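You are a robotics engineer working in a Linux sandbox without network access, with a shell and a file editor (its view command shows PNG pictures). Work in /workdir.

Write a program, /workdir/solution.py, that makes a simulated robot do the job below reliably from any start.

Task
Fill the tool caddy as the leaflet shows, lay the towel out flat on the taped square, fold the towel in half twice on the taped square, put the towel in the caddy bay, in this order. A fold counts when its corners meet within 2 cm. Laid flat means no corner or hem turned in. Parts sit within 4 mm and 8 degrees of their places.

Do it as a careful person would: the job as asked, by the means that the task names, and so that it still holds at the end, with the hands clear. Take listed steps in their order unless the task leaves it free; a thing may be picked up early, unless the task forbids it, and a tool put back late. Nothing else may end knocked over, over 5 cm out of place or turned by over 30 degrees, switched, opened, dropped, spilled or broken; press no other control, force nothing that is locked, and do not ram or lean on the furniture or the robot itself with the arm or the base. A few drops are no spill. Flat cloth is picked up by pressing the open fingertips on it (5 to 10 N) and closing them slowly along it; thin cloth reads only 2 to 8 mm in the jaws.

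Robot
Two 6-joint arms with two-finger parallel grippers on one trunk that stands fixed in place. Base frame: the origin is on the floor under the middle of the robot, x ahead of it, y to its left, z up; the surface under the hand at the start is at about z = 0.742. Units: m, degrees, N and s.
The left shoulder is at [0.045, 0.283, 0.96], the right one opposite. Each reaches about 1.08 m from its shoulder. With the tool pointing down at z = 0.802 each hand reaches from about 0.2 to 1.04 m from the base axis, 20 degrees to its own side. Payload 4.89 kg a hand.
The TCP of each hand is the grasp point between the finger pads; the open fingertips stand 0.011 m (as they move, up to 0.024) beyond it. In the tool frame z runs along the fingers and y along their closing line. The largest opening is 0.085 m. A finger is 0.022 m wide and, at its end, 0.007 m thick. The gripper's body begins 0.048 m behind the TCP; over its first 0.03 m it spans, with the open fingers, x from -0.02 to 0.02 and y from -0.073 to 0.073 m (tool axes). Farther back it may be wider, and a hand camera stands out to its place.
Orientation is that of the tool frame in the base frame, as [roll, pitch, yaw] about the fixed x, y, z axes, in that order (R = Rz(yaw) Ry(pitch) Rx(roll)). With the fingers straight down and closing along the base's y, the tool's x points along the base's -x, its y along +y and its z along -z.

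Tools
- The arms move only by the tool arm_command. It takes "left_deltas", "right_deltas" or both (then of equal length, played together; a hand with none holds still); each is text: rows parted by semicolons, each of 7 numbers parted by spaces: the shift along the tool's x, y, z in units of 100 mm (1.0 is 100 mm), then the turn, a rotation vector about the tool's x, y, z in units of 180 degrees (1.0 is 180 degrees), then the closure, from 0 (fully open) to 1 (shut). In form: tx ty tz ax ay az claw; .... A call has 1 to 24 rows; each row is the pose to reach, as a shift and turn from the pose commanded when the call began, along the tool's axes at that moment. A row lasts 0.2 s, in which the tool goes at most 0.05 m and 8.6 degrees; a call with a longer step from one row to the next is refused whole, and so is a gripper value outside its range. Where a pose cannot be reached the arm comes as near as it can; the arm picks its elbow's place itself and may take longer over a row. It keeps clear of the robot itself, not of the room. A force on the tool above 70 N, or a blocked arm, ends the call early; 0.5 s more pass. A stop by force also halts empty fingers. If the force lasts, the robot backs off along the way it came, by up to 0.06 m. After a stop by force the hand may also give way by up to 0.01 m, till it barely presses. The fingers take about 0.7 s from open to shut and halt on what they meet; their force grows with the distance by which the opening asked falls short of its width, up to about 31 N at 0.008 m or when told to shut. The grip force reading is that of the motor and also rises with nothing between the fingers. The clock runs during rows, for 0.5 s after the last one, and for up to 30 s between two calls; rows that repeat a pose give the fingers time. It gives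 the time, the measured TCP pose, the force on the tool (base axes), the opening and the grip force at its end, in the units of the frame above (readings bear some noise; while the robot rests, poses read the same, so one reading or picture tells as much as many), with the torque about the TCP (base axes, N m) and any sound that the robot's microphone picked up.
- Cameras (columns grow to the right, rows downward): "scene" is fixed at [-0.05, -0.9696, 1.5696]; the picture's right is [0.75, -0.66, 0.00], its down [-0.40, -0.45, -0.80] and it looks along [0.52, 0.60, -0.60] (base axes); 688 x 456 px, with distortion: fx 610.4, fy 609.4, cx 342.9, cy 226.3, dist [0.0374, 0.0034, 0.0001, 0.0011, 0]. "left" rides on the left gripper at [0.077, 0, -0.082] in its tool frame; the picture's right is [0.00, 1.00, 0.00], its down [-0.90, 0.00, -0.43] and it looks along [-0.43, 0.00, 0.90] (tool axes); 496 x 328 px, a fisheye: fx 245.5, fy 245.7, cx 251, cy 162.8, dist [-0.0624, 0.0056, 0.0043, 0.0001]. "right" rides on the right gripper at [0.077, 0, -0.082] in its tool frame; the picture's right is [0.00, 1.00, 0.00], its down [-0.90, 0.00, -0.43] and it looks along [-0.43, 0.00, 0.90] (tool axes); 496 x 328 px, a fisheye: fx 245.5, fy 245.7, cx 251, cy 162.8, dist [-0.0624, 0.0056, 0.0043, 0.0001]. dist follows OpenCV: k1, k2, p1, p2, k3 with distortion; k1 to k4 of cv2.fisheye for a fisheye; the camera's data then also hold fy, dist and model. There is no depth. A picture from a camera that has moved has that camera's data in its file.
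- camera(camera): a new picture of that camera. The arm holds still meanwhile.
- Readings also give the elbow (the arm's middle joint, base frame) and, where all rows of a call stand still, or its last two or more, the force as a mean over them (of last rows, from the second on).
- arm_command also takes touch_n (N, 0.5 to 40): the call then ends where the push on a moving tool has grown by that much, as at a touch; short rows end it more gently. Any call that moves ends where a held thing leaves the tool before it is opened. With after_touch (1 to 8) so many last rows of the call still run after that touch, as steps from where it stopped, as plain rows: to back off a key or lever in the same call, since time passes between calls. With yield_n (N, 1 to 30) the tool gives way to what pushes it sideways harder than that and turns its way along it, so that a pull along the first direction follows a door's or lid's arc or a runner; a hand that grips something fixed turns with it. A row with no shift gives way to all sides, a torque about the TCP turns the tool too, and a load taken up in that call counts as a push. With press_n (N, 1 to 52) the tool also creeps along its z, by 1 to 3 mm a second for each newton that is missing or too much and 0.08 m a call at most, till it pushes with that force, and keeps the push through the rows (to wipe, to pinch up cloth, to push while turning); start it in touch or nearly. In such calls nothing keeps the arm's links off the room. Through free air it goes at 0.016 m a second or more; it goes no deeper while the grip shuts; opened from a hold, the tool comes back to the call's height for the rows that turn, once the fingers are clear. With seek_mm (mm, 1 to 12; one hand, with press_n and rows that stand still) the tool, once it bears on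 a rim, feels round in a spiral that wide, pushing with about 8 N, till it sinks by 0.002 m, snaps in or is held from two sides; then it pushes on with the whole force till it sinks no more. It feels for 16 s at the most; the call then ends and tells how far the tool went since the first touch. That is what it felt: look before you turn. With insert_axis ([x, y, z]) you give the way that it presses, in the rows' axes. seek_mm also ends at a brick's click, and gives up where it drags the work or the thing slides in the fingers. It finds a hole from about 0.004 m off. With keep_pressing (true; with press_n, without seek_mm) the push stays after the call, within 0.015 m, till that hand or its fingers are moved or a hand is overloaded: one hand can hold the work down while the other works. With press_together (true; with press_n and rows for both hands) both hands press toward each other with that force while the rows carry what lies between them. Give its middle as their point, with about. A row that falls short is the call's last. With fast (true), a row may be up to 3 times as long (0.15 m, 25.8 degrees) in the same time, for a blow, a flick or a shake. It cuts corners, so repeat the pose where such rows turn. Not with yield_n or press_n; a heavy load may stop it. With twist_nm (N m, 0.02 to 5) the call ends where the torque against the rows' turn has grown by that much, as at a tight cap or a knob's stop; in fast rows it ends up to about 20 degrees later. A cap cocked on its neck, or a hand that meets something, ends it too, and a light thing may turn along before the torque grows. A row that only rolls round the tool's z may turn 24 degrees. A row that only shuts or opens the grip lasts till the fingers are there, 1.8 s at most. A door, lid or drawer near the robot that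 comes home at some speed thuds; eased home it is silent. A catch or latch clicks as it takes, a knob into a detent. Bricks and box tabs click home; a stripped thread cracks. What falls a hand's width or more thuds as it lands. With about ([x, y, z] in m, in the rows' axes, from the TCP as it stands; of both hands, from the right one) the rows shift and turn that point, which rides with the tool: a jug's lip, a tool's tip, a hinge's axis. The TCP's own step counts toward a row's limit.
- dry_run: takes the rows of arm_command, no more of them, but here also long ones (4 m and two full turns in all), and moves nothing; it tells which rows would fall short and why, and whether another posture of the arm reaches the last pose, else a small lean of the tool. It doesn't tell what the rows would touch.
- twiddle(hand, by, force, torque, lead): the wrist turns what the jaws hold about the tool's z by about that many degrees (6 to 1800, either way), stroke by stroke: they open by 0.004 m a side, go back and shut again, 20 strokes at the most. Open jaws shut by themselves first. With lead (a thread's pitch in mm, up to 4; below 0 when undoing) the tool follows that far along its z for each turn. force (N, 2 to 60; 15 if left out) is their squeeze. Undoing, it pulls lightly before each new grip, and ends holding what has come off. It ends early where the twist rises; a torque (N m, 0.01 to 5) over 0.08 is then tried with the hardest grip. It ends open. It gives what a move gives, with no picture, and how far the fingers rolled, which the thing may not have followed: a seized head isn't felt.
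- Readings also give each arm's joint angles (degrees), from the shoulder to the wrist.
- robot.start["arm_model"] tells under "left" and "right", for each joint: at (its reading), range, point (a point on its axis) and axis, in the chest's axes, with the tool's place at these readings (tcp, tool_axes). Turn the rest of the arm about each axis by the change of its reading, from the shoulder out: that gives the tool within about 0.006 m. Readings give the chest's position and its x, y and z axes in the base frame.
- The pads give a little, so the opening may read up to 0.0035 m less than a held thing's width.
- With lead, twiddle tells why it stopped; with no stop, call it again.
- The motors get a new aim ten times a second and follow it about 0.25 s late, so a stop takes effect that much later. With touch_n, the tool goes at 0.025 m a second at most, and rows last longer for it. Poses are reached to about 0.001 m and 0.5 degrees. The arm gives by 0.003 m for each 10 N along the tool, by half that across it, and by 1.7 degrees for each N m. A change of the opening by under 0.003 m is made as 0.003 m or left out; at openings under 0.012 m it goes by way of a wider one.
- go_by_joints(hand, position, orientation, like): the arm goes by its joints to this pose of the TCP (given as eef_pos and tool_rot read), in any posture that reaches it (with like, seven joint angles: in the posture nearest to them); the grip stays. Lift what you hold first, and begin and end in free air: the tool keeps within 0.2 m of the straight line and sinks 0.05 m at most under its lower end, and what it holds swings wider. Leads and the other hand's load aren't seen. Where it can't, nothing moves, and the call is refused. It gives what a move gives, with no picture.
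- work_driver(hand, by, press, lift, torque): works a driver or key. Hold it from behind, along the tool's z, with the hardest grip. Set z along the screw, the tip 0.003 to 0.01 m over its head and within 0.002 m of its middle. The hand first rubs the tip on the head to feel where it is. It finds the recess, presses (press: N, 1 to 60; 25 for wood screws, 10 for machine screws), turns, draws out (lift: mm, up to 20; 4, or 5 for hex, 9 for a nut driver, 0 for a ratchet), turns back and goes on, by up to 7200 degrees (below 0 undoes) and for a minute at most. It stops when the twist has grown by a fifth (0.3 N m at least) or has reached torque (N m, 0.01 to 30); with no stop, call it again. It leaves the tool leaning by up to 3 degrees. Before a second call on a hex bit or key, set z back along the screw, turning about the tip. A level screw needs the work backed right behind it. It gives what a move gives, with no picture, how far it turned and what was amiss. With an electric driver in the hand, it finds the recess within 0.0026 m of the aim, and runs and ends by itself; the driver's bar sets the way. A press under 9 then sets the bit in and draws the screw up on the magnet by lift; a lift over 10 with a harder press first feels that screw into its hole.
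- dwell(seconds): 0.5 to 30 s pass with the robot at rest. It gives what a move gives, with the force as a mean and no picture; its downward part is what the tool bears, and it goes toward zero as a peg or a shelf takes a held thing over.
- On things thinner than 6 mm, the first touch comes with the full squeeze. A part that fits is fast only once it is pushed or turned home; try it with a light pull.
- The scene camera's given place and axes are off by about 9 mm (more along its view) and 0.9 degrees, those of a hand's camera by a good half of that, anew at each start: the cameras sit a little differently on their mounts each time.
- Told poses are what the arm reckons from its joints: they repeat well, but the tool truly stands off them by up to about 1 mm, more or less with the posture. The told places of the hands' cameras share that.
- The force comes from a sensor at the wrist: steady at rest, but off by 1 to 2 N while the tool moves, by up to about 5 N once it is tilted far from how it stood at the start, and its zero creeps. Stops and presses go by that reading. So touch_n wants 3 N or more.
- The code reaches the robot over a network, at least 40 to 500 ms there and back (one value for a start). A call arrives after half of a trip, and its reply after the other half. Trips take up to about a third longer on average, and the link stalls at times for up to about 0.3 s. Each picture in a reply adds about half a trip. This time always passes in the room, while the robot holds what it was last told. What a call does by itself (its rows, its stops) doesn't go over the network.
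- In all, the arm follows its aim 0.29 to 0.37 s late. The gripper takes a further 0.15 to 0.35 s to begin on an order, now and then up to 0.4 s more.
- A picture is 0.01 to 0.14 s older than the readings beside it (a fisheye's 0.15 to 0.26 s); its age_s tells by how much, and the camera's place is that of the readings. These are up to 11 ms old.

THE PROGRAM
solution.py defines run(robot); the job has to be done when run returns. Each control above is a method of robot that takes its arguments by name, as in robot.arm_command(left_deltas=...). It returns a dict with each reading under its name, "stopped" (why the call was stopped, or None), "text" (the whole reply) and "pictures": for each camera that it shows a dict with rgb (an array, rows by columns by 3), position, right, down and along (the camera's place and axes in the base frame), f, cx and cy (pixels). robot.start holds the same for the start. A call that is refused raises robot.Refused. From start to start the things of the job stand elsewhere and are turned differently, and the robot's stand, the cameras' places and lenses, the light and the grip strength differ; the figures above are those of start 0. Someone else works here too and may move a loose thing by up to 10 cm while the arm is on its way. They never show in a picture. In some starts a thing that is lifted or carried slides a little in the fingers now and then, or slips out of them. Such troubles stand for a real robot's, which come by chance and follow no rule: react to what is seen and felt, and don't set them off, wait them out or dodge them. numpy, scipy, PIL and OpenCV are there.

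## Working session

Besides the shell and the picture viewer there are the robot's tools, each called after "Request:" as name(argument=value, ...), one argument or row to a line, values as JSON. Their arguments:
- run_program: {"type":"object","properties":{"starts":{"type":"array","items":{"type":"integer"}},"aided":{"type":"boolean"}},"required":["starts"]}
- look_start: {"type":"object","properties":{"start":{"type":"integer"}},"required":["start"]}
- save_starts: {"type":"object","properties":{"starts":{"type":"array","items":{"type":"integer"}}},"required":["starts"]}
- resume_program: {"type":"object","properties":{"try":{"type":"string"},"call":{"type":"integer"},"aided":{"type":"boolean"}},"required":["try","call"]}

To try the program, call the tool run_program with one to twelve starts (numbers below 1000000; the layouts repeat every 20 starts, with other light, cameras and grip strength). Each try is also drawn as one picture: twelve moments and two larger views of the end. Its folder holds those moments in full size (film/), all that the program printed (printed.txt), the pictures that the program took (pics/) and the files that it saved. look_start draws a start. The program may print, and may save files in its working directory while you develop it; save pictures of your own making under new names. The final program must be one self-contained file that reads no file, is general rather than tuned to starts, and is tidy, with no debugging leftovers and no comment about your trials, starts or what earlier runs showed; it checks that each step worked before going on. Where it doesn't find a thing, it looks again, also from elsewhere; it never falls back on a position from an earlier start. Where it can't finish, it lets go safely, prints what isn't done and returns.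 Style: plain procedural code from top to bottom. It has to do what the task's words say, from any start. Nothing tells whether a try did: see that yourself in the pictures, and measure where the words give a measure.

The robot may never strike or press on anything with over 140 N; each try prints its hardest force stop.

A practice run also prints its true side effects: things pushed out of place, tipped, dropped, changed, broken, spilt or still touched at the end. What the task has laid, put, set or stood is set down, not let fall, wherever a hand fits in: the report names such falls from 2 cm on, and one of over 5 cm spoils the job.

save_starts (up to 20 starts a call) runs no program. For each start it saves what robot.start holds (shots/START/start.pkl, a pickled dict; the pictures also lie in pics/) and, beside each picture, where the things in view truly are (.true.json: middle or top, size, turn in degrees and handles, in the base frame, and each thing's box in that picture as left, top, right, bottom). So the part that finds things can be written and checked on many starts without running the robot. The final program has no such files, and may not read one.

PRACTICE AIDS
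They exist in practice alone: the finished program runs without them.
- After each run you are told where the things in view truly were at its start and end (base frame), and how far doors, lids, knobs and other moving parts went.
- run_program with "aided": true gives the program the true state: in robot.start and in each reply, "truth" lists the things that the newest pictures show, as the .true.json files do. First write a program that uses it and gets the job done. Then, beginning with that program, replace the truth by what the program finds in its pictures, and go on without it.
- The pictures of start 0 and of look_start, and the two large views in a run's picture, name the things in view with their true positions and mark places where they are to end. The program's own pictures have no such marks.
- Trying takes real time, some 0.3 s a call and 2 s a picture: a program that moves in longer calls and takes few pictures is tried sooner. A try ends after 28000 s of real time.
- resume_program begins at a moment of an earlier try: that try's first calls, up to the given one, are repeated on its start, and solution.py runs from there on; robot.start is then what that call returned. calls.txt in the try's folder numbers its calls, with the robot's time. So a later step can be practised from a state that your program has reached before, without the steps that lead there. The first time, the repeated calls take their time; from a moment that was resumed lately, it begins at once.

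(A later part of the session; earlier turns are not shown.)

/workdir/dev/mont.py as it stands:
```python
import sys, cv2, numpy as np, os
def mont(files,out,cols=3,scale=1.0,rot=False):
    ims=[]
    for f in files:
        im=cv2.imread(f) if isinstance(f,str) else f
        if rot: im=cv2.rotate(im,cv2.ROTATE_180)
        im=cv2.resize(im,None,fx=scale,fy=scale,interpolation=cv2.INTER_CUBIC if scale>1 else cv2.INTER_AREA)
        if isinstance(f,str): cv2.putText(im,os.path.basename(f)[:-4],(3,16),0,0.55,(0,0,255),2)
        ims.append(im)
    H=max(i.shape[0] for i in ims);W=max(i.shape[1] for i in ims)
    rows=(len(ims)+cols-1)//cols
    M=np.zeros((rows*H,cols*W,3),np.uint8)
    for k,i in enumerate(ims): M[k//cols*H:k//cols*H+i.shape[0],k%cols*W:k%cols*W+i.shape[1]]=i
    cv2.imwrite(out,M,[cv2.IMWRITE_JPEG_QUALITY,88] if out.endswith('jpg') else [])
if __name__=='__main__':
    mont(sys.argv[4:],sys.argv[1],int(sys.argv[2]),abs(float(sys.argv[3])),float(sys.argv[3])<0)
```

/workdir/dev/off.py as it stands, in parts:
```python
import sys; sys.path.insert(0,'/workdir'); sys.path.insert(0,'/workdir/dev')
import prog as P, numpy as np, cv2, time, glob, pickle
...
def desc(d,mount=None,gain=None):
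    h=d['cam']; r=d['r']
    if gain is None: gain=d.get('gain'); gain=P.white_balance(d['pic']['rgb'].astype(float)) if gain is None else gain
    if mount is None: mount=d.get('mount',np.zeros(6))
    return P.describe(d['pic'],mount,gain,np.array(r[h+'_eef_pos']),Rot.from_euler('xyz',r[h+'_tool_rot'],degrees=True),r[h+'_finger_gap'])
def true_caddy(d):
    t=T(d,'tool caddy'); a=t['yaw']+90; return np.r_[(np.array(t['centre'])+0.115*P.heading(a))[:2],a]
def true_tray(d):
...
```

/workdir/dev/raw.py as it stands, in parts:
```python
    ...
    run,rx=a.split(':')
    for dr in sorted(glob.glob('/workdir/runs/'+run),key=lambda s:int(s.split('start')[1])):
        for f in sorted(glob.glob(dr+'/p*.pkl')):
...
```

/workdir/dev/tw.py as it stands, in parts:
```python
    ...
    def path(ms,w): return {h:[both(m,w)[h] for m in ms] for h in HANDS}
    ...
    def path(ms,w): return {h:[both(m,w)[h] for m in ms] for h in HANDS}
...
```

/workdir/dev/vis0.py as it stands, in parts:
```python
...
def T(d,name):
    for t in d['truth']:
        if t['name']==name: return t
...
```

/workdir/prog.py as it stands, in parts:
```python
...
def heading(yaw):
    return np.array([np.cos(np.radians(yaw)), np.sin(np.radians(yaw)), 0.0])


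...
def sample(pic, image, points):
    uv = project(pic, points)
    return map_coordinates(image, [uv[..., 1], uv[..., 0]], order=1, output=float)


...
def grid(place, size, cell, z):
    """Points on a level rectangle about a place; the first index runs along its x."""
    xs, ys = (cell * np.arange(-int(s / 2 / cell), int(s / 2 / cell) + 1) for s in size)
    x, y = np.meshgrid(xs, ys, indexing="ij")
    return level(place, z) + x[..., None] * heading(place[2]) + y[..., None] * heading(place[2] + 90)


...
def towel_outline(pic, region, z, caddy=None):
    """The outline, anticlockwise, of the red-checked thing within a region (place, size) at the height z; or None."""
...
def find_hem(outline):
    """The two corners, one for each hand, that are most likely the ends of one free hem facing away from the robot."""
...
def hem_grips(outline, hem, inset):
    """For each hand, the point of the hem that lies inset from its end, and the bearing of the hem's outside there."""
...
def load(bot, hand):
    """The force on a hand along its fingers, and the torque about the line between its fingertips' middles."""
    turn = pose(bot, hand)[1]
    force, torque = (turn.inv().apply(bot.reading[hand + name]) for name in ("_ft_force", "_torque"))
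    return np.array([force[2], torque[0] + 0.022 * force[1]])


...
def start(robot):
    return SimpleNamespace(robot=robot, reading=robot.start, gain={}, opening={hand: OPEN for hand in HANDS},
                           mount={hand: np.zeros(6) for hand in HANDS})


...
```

View /workdir/v/a.png

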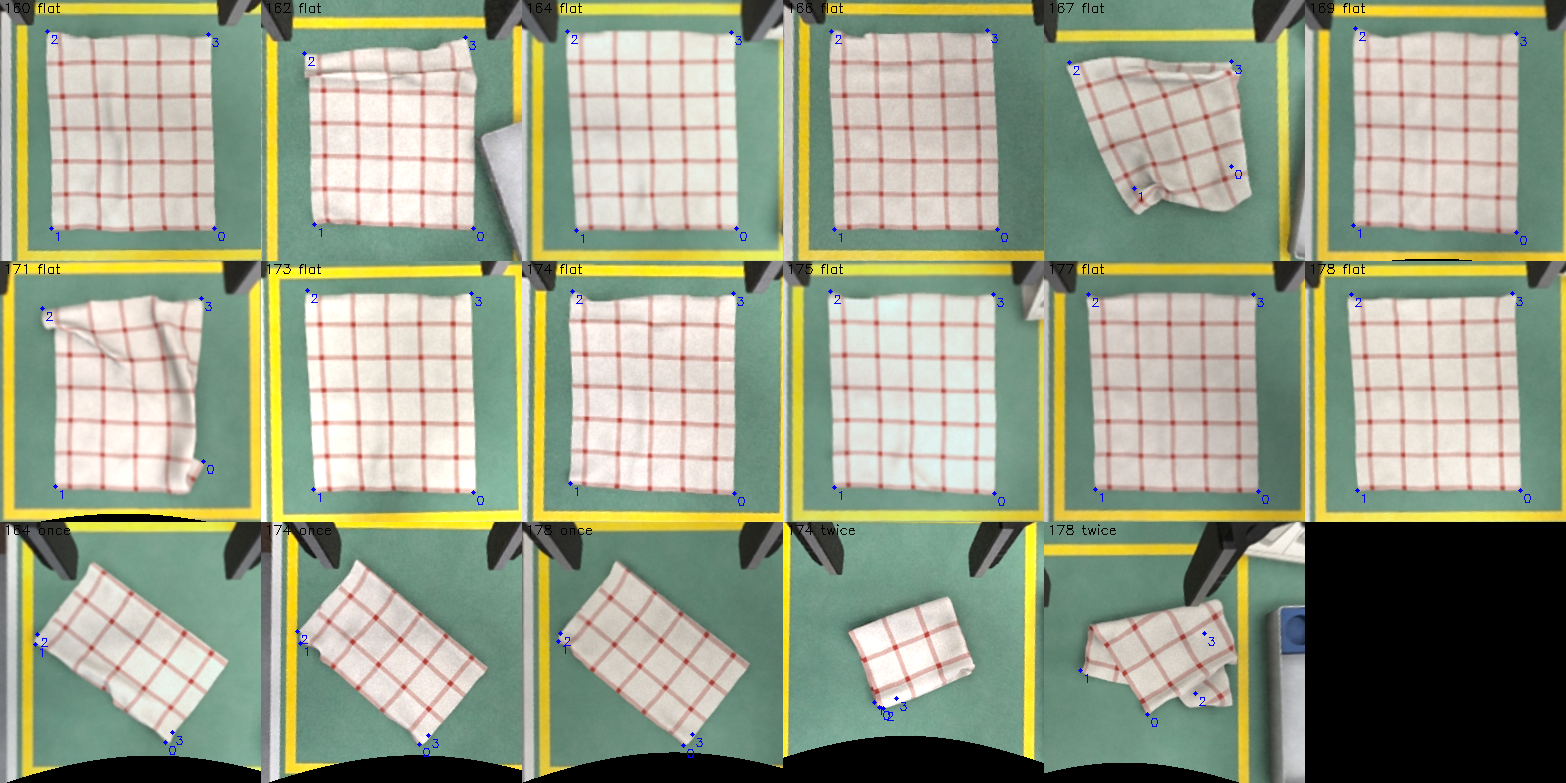

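```bash
cd /workdir
for s in 162 167 171; do grep -v "pic\|^##" runs/032_start$s/log.txt | grep "hover\|pinch\|spread" | sed 's/ T\[[^]]*\]//g' | cut -c1-210; echo; done; python3 - <<'E'
import pickle
d=pickle.load(open('/workdir/shots/0/start.pkl','rb'))
for h in('left','right'): print(h,[ (j['at'],j['range']) for j in (d['arm_model'][h]['joints'] if 'joints' in d['arm_model'][h] else [])] or d['arm_model'][h].keys())
E
cat > dev/grips.py <<'E'
import sys; sys.path.insert(0,'/workdir/dev')
from off import *
half=0.15; px=380; ims=[]; inset=float(sys.argv[1])
for a in sys.argv[2:]:
    for dr in sorted(glob.glob('/workdir/runs/'+a),key=lambda s:int(s.split('start')[1])):
        d=load(dr.split('/')[-1],'heap')[-1]; p=desc(d); c=T(d,'towel')['centre']; cad=true_caddy(d) if T(d,'tool caddy') else None
        g=P.grid((c[0],c[1],180),(2*half,2*half),2*half/px,P.TABLE+0.003)
        im=(np.stack([P.sample(p,p.rgb[...,k],g) for k in (2,1,0)],-1)*210).clip(0,255).astype(np.uint8).copy()
        uv=lambda q:(int((half-(q[1]-c[1]))*px/2/half),int((half-(q[0]-c[0]))*px/2/half))
        o=P.towel_outline(p,((*c[:2],0),(0.7,0.7)),P.TABLE+0.002,cad); hem=P.find_hem(o)
        for h,(pt,out) in P.hem_grips(o,hem,inset).items():
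            u,v=P.heading(out),P.heading(out+90)
            for a0,a1 in ((-0.04,-0.033),(0.016,0.023)): cv2.polylines(im,[np.array([uv(pt+a*u+b*v) for a,b in ((a0,-.011),(a1,-.011),(a1,.011),(a0,.011))])],True,(255,0,0))
        cv2.putText(im,dr.split('start')[1],(3,12),0,0.45,(0,0,0),1); ims.append(im)
mont(ims,'/workdir/v/a.png',4,1)
E
python3 dev/grips.py 0.05 032_start162 032_start171; cp v/a.png v/b.png; python3 dev/grips.py 0.035 032_start167 032_start166; python3 -c "
import cv2,numpy as np
a,b=cv2.imread('/workdir/v/a.png'),cv2.imread('/workdir/v/b.png'); cv2.imwrite('/workdir/v/a.png',np.hstack([b[:,:762],a[:,:762]]))"
```

```text
 16   17.4   27 hover              l [0.4879,0.2005,0.9953] F[0.7,0.2,0.6] gap 0.0852 g0 | r [0.3992,-0.319,1.0201] F[0.2,0.1,-0.4] gap 0.0852 g0  
 17   22.5   32 hover              l [0.4581,0.3063,0.8132] F[1.0,-0.6,1.4] gap 0.0491 g0 | r [0.5053,0.1715,0.814] F[0.1,0.0,0.4] gap 0.0491 g0  
 18   24.5   37 pinch              l [0.4583,0.3075,0.7664] F[0.8,-0.6,0.5] gap 0.0491 g0 | r [0.5071,0.171,0.7661] F[0.7,0.2,0.3] gap 0.0491 g0  
 26   35.5   70 pinch              l [0.4485,0.2918,0.7668] F[1.7,0.5,5.9] R[-178.2,0.4,147.1] gap 0.0133 g0 | r [0.4893,0.1769,0.7667] F[1.0,0.0,7.1] R[-178.6,-0.2,74.3] gap 0.0137 g0 {'press_n': 7} 
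 27   41.4   94 pinch              l [0.4477,0.2913,0.7671] F[0.1,0.4,2.6] R[-178.4,-0.1,146.8] gap 0.0029 g8 | r [0.4889,0.1764,0.767] F[0.9,0.7,5.6] R[-178.6,0.0,74.4] gap 0.0029 g4 {'press_n': 7} 
 28   42.5   99 pinch              l [0.4476,0.2912,0.767] F[0.4,-0.6,4.8] R[-178.5,-0.1,146.8] gap 0.0029 g9 | r [0.4891,0.1768,0.767] F[0.2,-1.0,6.7] R[-178.6,0.1,74.5] gap 0.0029 g4 {'press_n': 7} 
 29   43.5  103 pinch              l [0.4478,0.2913,0.7669] F[-3.4,-0.1,22.0] R[-178.5,0.0,146.8] gap 0.0029 g9 | r [0.4889,0.1766,0.767] F[0.6,0.6,6.2] R[-178.6,0.0,74.4] gap 0.0029 g4 {'press_n': 7} 
 30   44.7  109 spread             l [0.4479,0.2914,0.8343] F[1.0,-0.3,-0.4] gap 0.0029 g9 | r [0.4884,0.1759,0.8327] F[0.2,0.4,-0.2] gap 0.0029 g4  
 31   47.2  121 spread             l [0.3999,0.3556,1.1268] F[0.6,-0.5,-0.3] gap 0.0029 g9 | r [0.399,0.2056,1.1257] F[0.1,0.2,-0.3] gap 0.0029 g3  
 32   49.7  129 spread             l [0.4003,0.3688,1.1265] F[2.0,-1.9,-0.6] gap 0.0029 g8 | r [0.3996,0.1933,1.1259] F[0.4,1.7,-0.5] gap 0.0029 g4 {'touch_n': 3} ["stopped in row 9 (right hand): the force on t
 33   53.9  146 spread             l [0.6265,0.3686,0.7904] F[0.2,0.1,0.4] gap 0.0029 g9 | r [0.6276,0.1963,0.7914] F[0.2,0.0,0.5] gap 0.0029 g3  

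 16   20.0   34 hover              l [0.6382,0.0508,0.9957] F[0.1,0.1,0.3] gap 0.0853 g0 | r [0.4003,-0.4697,1.0203] F[-0.5,0.2,0.1] gap 0.0853 g0  
 17   25.1   39 hover              l [0.6151,0.1696,0.8141] F[-0.7,0.2,-0.3] gap 0.0493 g0 | r [0.682,0.0081,0.8113] F[-0.4,0.1,-0.3] gap 0.0508 g0  
 18   27.3   47 pinch              l [0.6144,0.1683,0.7664] F[0.0,0.2,0.1] gap 0.0493 g0 | r [0.6831,0.0087,0.7668] F[-0.8,-0.3,0.6] gap 0.0508 g0  
 26   39.0   90 pinch              l [0.6087,0.1504,0.767] F[-0.3,1.1,6.3] R[-179.0,0.4,159.4] gap 0.0137 g0 | r [0.6656,0.0134,0.7684] F[1.4,-0.1,7.7] R[-176.7,-0.4,75.9] gap 0.0133 g1 {'press_n': 7} 
 27   44.9  120 pinch              l [0.6084,0.1501,0.7671] F[0.8,-0.6,5.8] R[-178.8,0.6,159.8] gap 0.0040 g7 | r [0.6639,0.0138,0.7699] F[-1.2,-0.1,7.3] R[-176.6,-0.3,75.9] gap 0.0040 g6 {'press_n': 7} 
 28   46.0  126 pinch              l [0.6087,0.15,0.7671] F[-1.9,0.7,7.9] R[-178.8,0.5,159.7] gap 0.0040 g7 | r [0.6639,0.0138,0.7699] F[-0.9,-0.1,7.1] R[-176.7,-0.3,75.9] gap 0.0040 g5 {'press_n': 7} 
 29   47.1  131 pinch              l [0.6085,0.1498,0.7672] F[-0.2,1.6,5.9] R[-178.9,0.5,159.7] gap 0.0040 g7 | r [0.6639,0.0138,0.7699] F[-1.1,-0.2,7.5] R[-176.6,-0.3,75.9] gap 0.0040 g6 {'press_n': 7} 
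 30   48.4  137 spread             l [0.6081,0.1501,0.833] F[-0.2,0.1,-0.7] gap 0.0029 g3 | r [0.664,0.0135,0.8334] F[-0.4,0.7,-0.3] gap 0.0036 g4  
 31   51.1  150 spread             l [0.522,0.2306,1.1255] F[-0.1,-0.2,-0.6] gap 0.0029 g4 | r [0.5216,0.0314,1.1266] F[-0.6,-0.1,-0.6] gap 0.0036 g5  
 32   54.3  166 spread             l [0.5214,0.2509,1.1261] F[-0.4,-1.6,-0.5] gap 0.0029 g4 | r [0.5214,0.0104,1.1262] F[-0.8,0.3,-0.6] gap 0.0036 g4 {'touch_n': 3} ["stopped in row 13 (left hand): the force on
 33   58.7  184 spread             l [0.7785,0.2508,0.7914] F[-0.5,-1.8,-0.4] gap 0.0029 g3 | r [0.7778,0.0105,0.7905] F[-0.3,0.8,-0.3] gap 0.0036 g5  

 16   19.1   30 hover              l [0.5859,0.1999,0.9961] F[0.0,-0.3,0.8] gap 0.0853 g0 | r [0.3998,-0.3206,1.0201] F[0.1,-0.1,-0.5] gap 0.0853 g0  
 17   23.5   34 hover              l [0.5088,0.3248,0.814] F[0.4,-0.2,0.4] gap 0.0493 g0 | r [0.6091,0.2158,0.8147] F[-0.4,-0.5,0.4] gap 0.0487 g0  
 18   25.6   40 pinch              l [0.5085,0.3234,0.7666] F[0.0,0.0,0.2] gap 0.0493 g0 | r [0.6088,0.2154,0.7672] F[-0.1,-0.1,0.5] gap 0.0487 g0  
 25   35.8   72 pinch              l [0.5014,0.3074,0.767] F[-3.2,4.4,7.0] R[-178.0,1.0,156.7] gap 0.0133 g0 | r [0.5935,0.2075,0.7661] F[4.8,-2.8,6.5] R[-178.2,-0.6,111.4] gap 0.0133 g0 {'press_n': 7} 
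 26   41.8   97 pinch              l [0.5004,0.3064,0.767] F[-3.8,2.3,4.5] R[-178.2,0.9,156.9] gap 0.0028 g10 | r [0.5934,0.2074,0.7665] F[4.0,-3.4,6.7] R[-178.1,-0.3,111.5] gap 0.0040 g6 {'press_n': 7} 
 27   42.9  103 pinch              l [0.5006,0.3063,0.767] F[-3.3,2.9,8.0] R[-178.3,0.9,156.8] gap 0.0028 g9 | r [0.5933,0.2072,0.7665] F[3.3,-4.6,6.9] R[-178.1,-0.3,111.5] gap 0.0040 g5 {'press_n': 7} 
 28   44.1  108 pinch              l [0.5008,0.3064,0.767] F[-4.5,3.5,5.0] R[-178.3,0.9,156.8] gap 0.0028 g9 | r [0.5934,0.2072,0.7665] F[3.5,-3.7,7.7] R[-178.0,-0.4,111.5] gap 0.0040 g5 {'press_n': 7} 
 29   46.1  117 spread             l [0.5002,0.3057,0.8337] F[-5.4,3.5,-0.6] gap 0.0025 g9 | r [0.5919,0.2069,0.8326] F[5.2,-4.1,-0.5] gap 0.0025 g44  
 30   48.9  130 spread             l [0.4732,0.35,1.127] F[-8.3,15.2,0.0] gap 0.0028 g9 | r [0.4657,0.2089,1.1253] F[8.7,-14.6,0.6] gap 0.0025 g44  
 31   50.2  135 spread             l [0.4734,0.3511,1.1268] F[0.1,0.4,0.0] gap 0.0028 g9 | r [0.4652,0.2078,1.1248] F[0.0,-0.8,-0.3] gap 0.0025 g44 {'touch_n': 3} ["stopped in row 3 (left hand): the force on th
 32   54.6  154 spread             l [0.7252,0.3501,0.7913] F[-0.5,6.6,4.1] gap 0.0028 g10 | r [0.7242,0.2085,0.789] F[-0.2,-6.4,-2.8] gap 0.0025 g44  

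left dict_keys(['at', 'range', 'point', 'axis', 'slides', 'tcp', 'tool_axes'])
right dict_keys(['at', 'range', 'point', 'axis', 'slides', 'tcp', 'tool_axes'])
```

View /workdir/v/a.png

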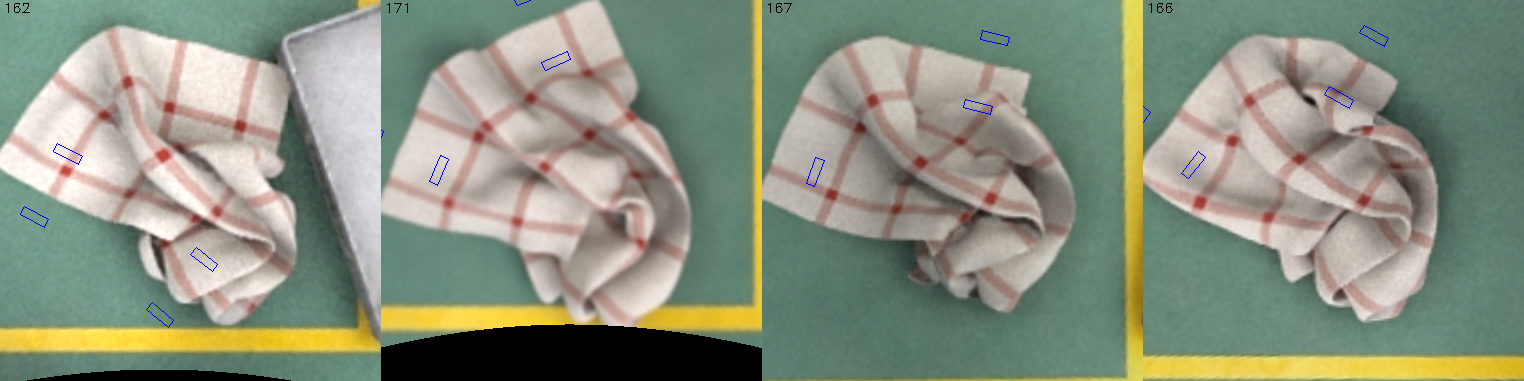

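```bash
cd /workdir; wc -l prog.py solution.py dev/*.py
```

```text
   907 prog.py
    29 solution.py
    44 dev/ba.py
    19 dev/cal.py
     9 dev/ed.py
    88 dev/exp008.py
    92 dev/exp011.py
    99 dev/exp014.py
    32 dev/fu.py
    15 dev/grips.py
    27 dev/hem.py
    12 dev/jaws.py
   168 dev/lib0.py
    16 dev/mont.py
     9 dev/moves.py
    19 dev/off.py
    15 dev/raw.py
    16 dev/show.py
    22 dev/show2.py
    10 dev/sides.py
     9 dev/sum1.py
    35 dev/t2.py
   152 dev/tw.py
    27 dev/vis0.py
    63 dev/wrap.py
  1934 total
```

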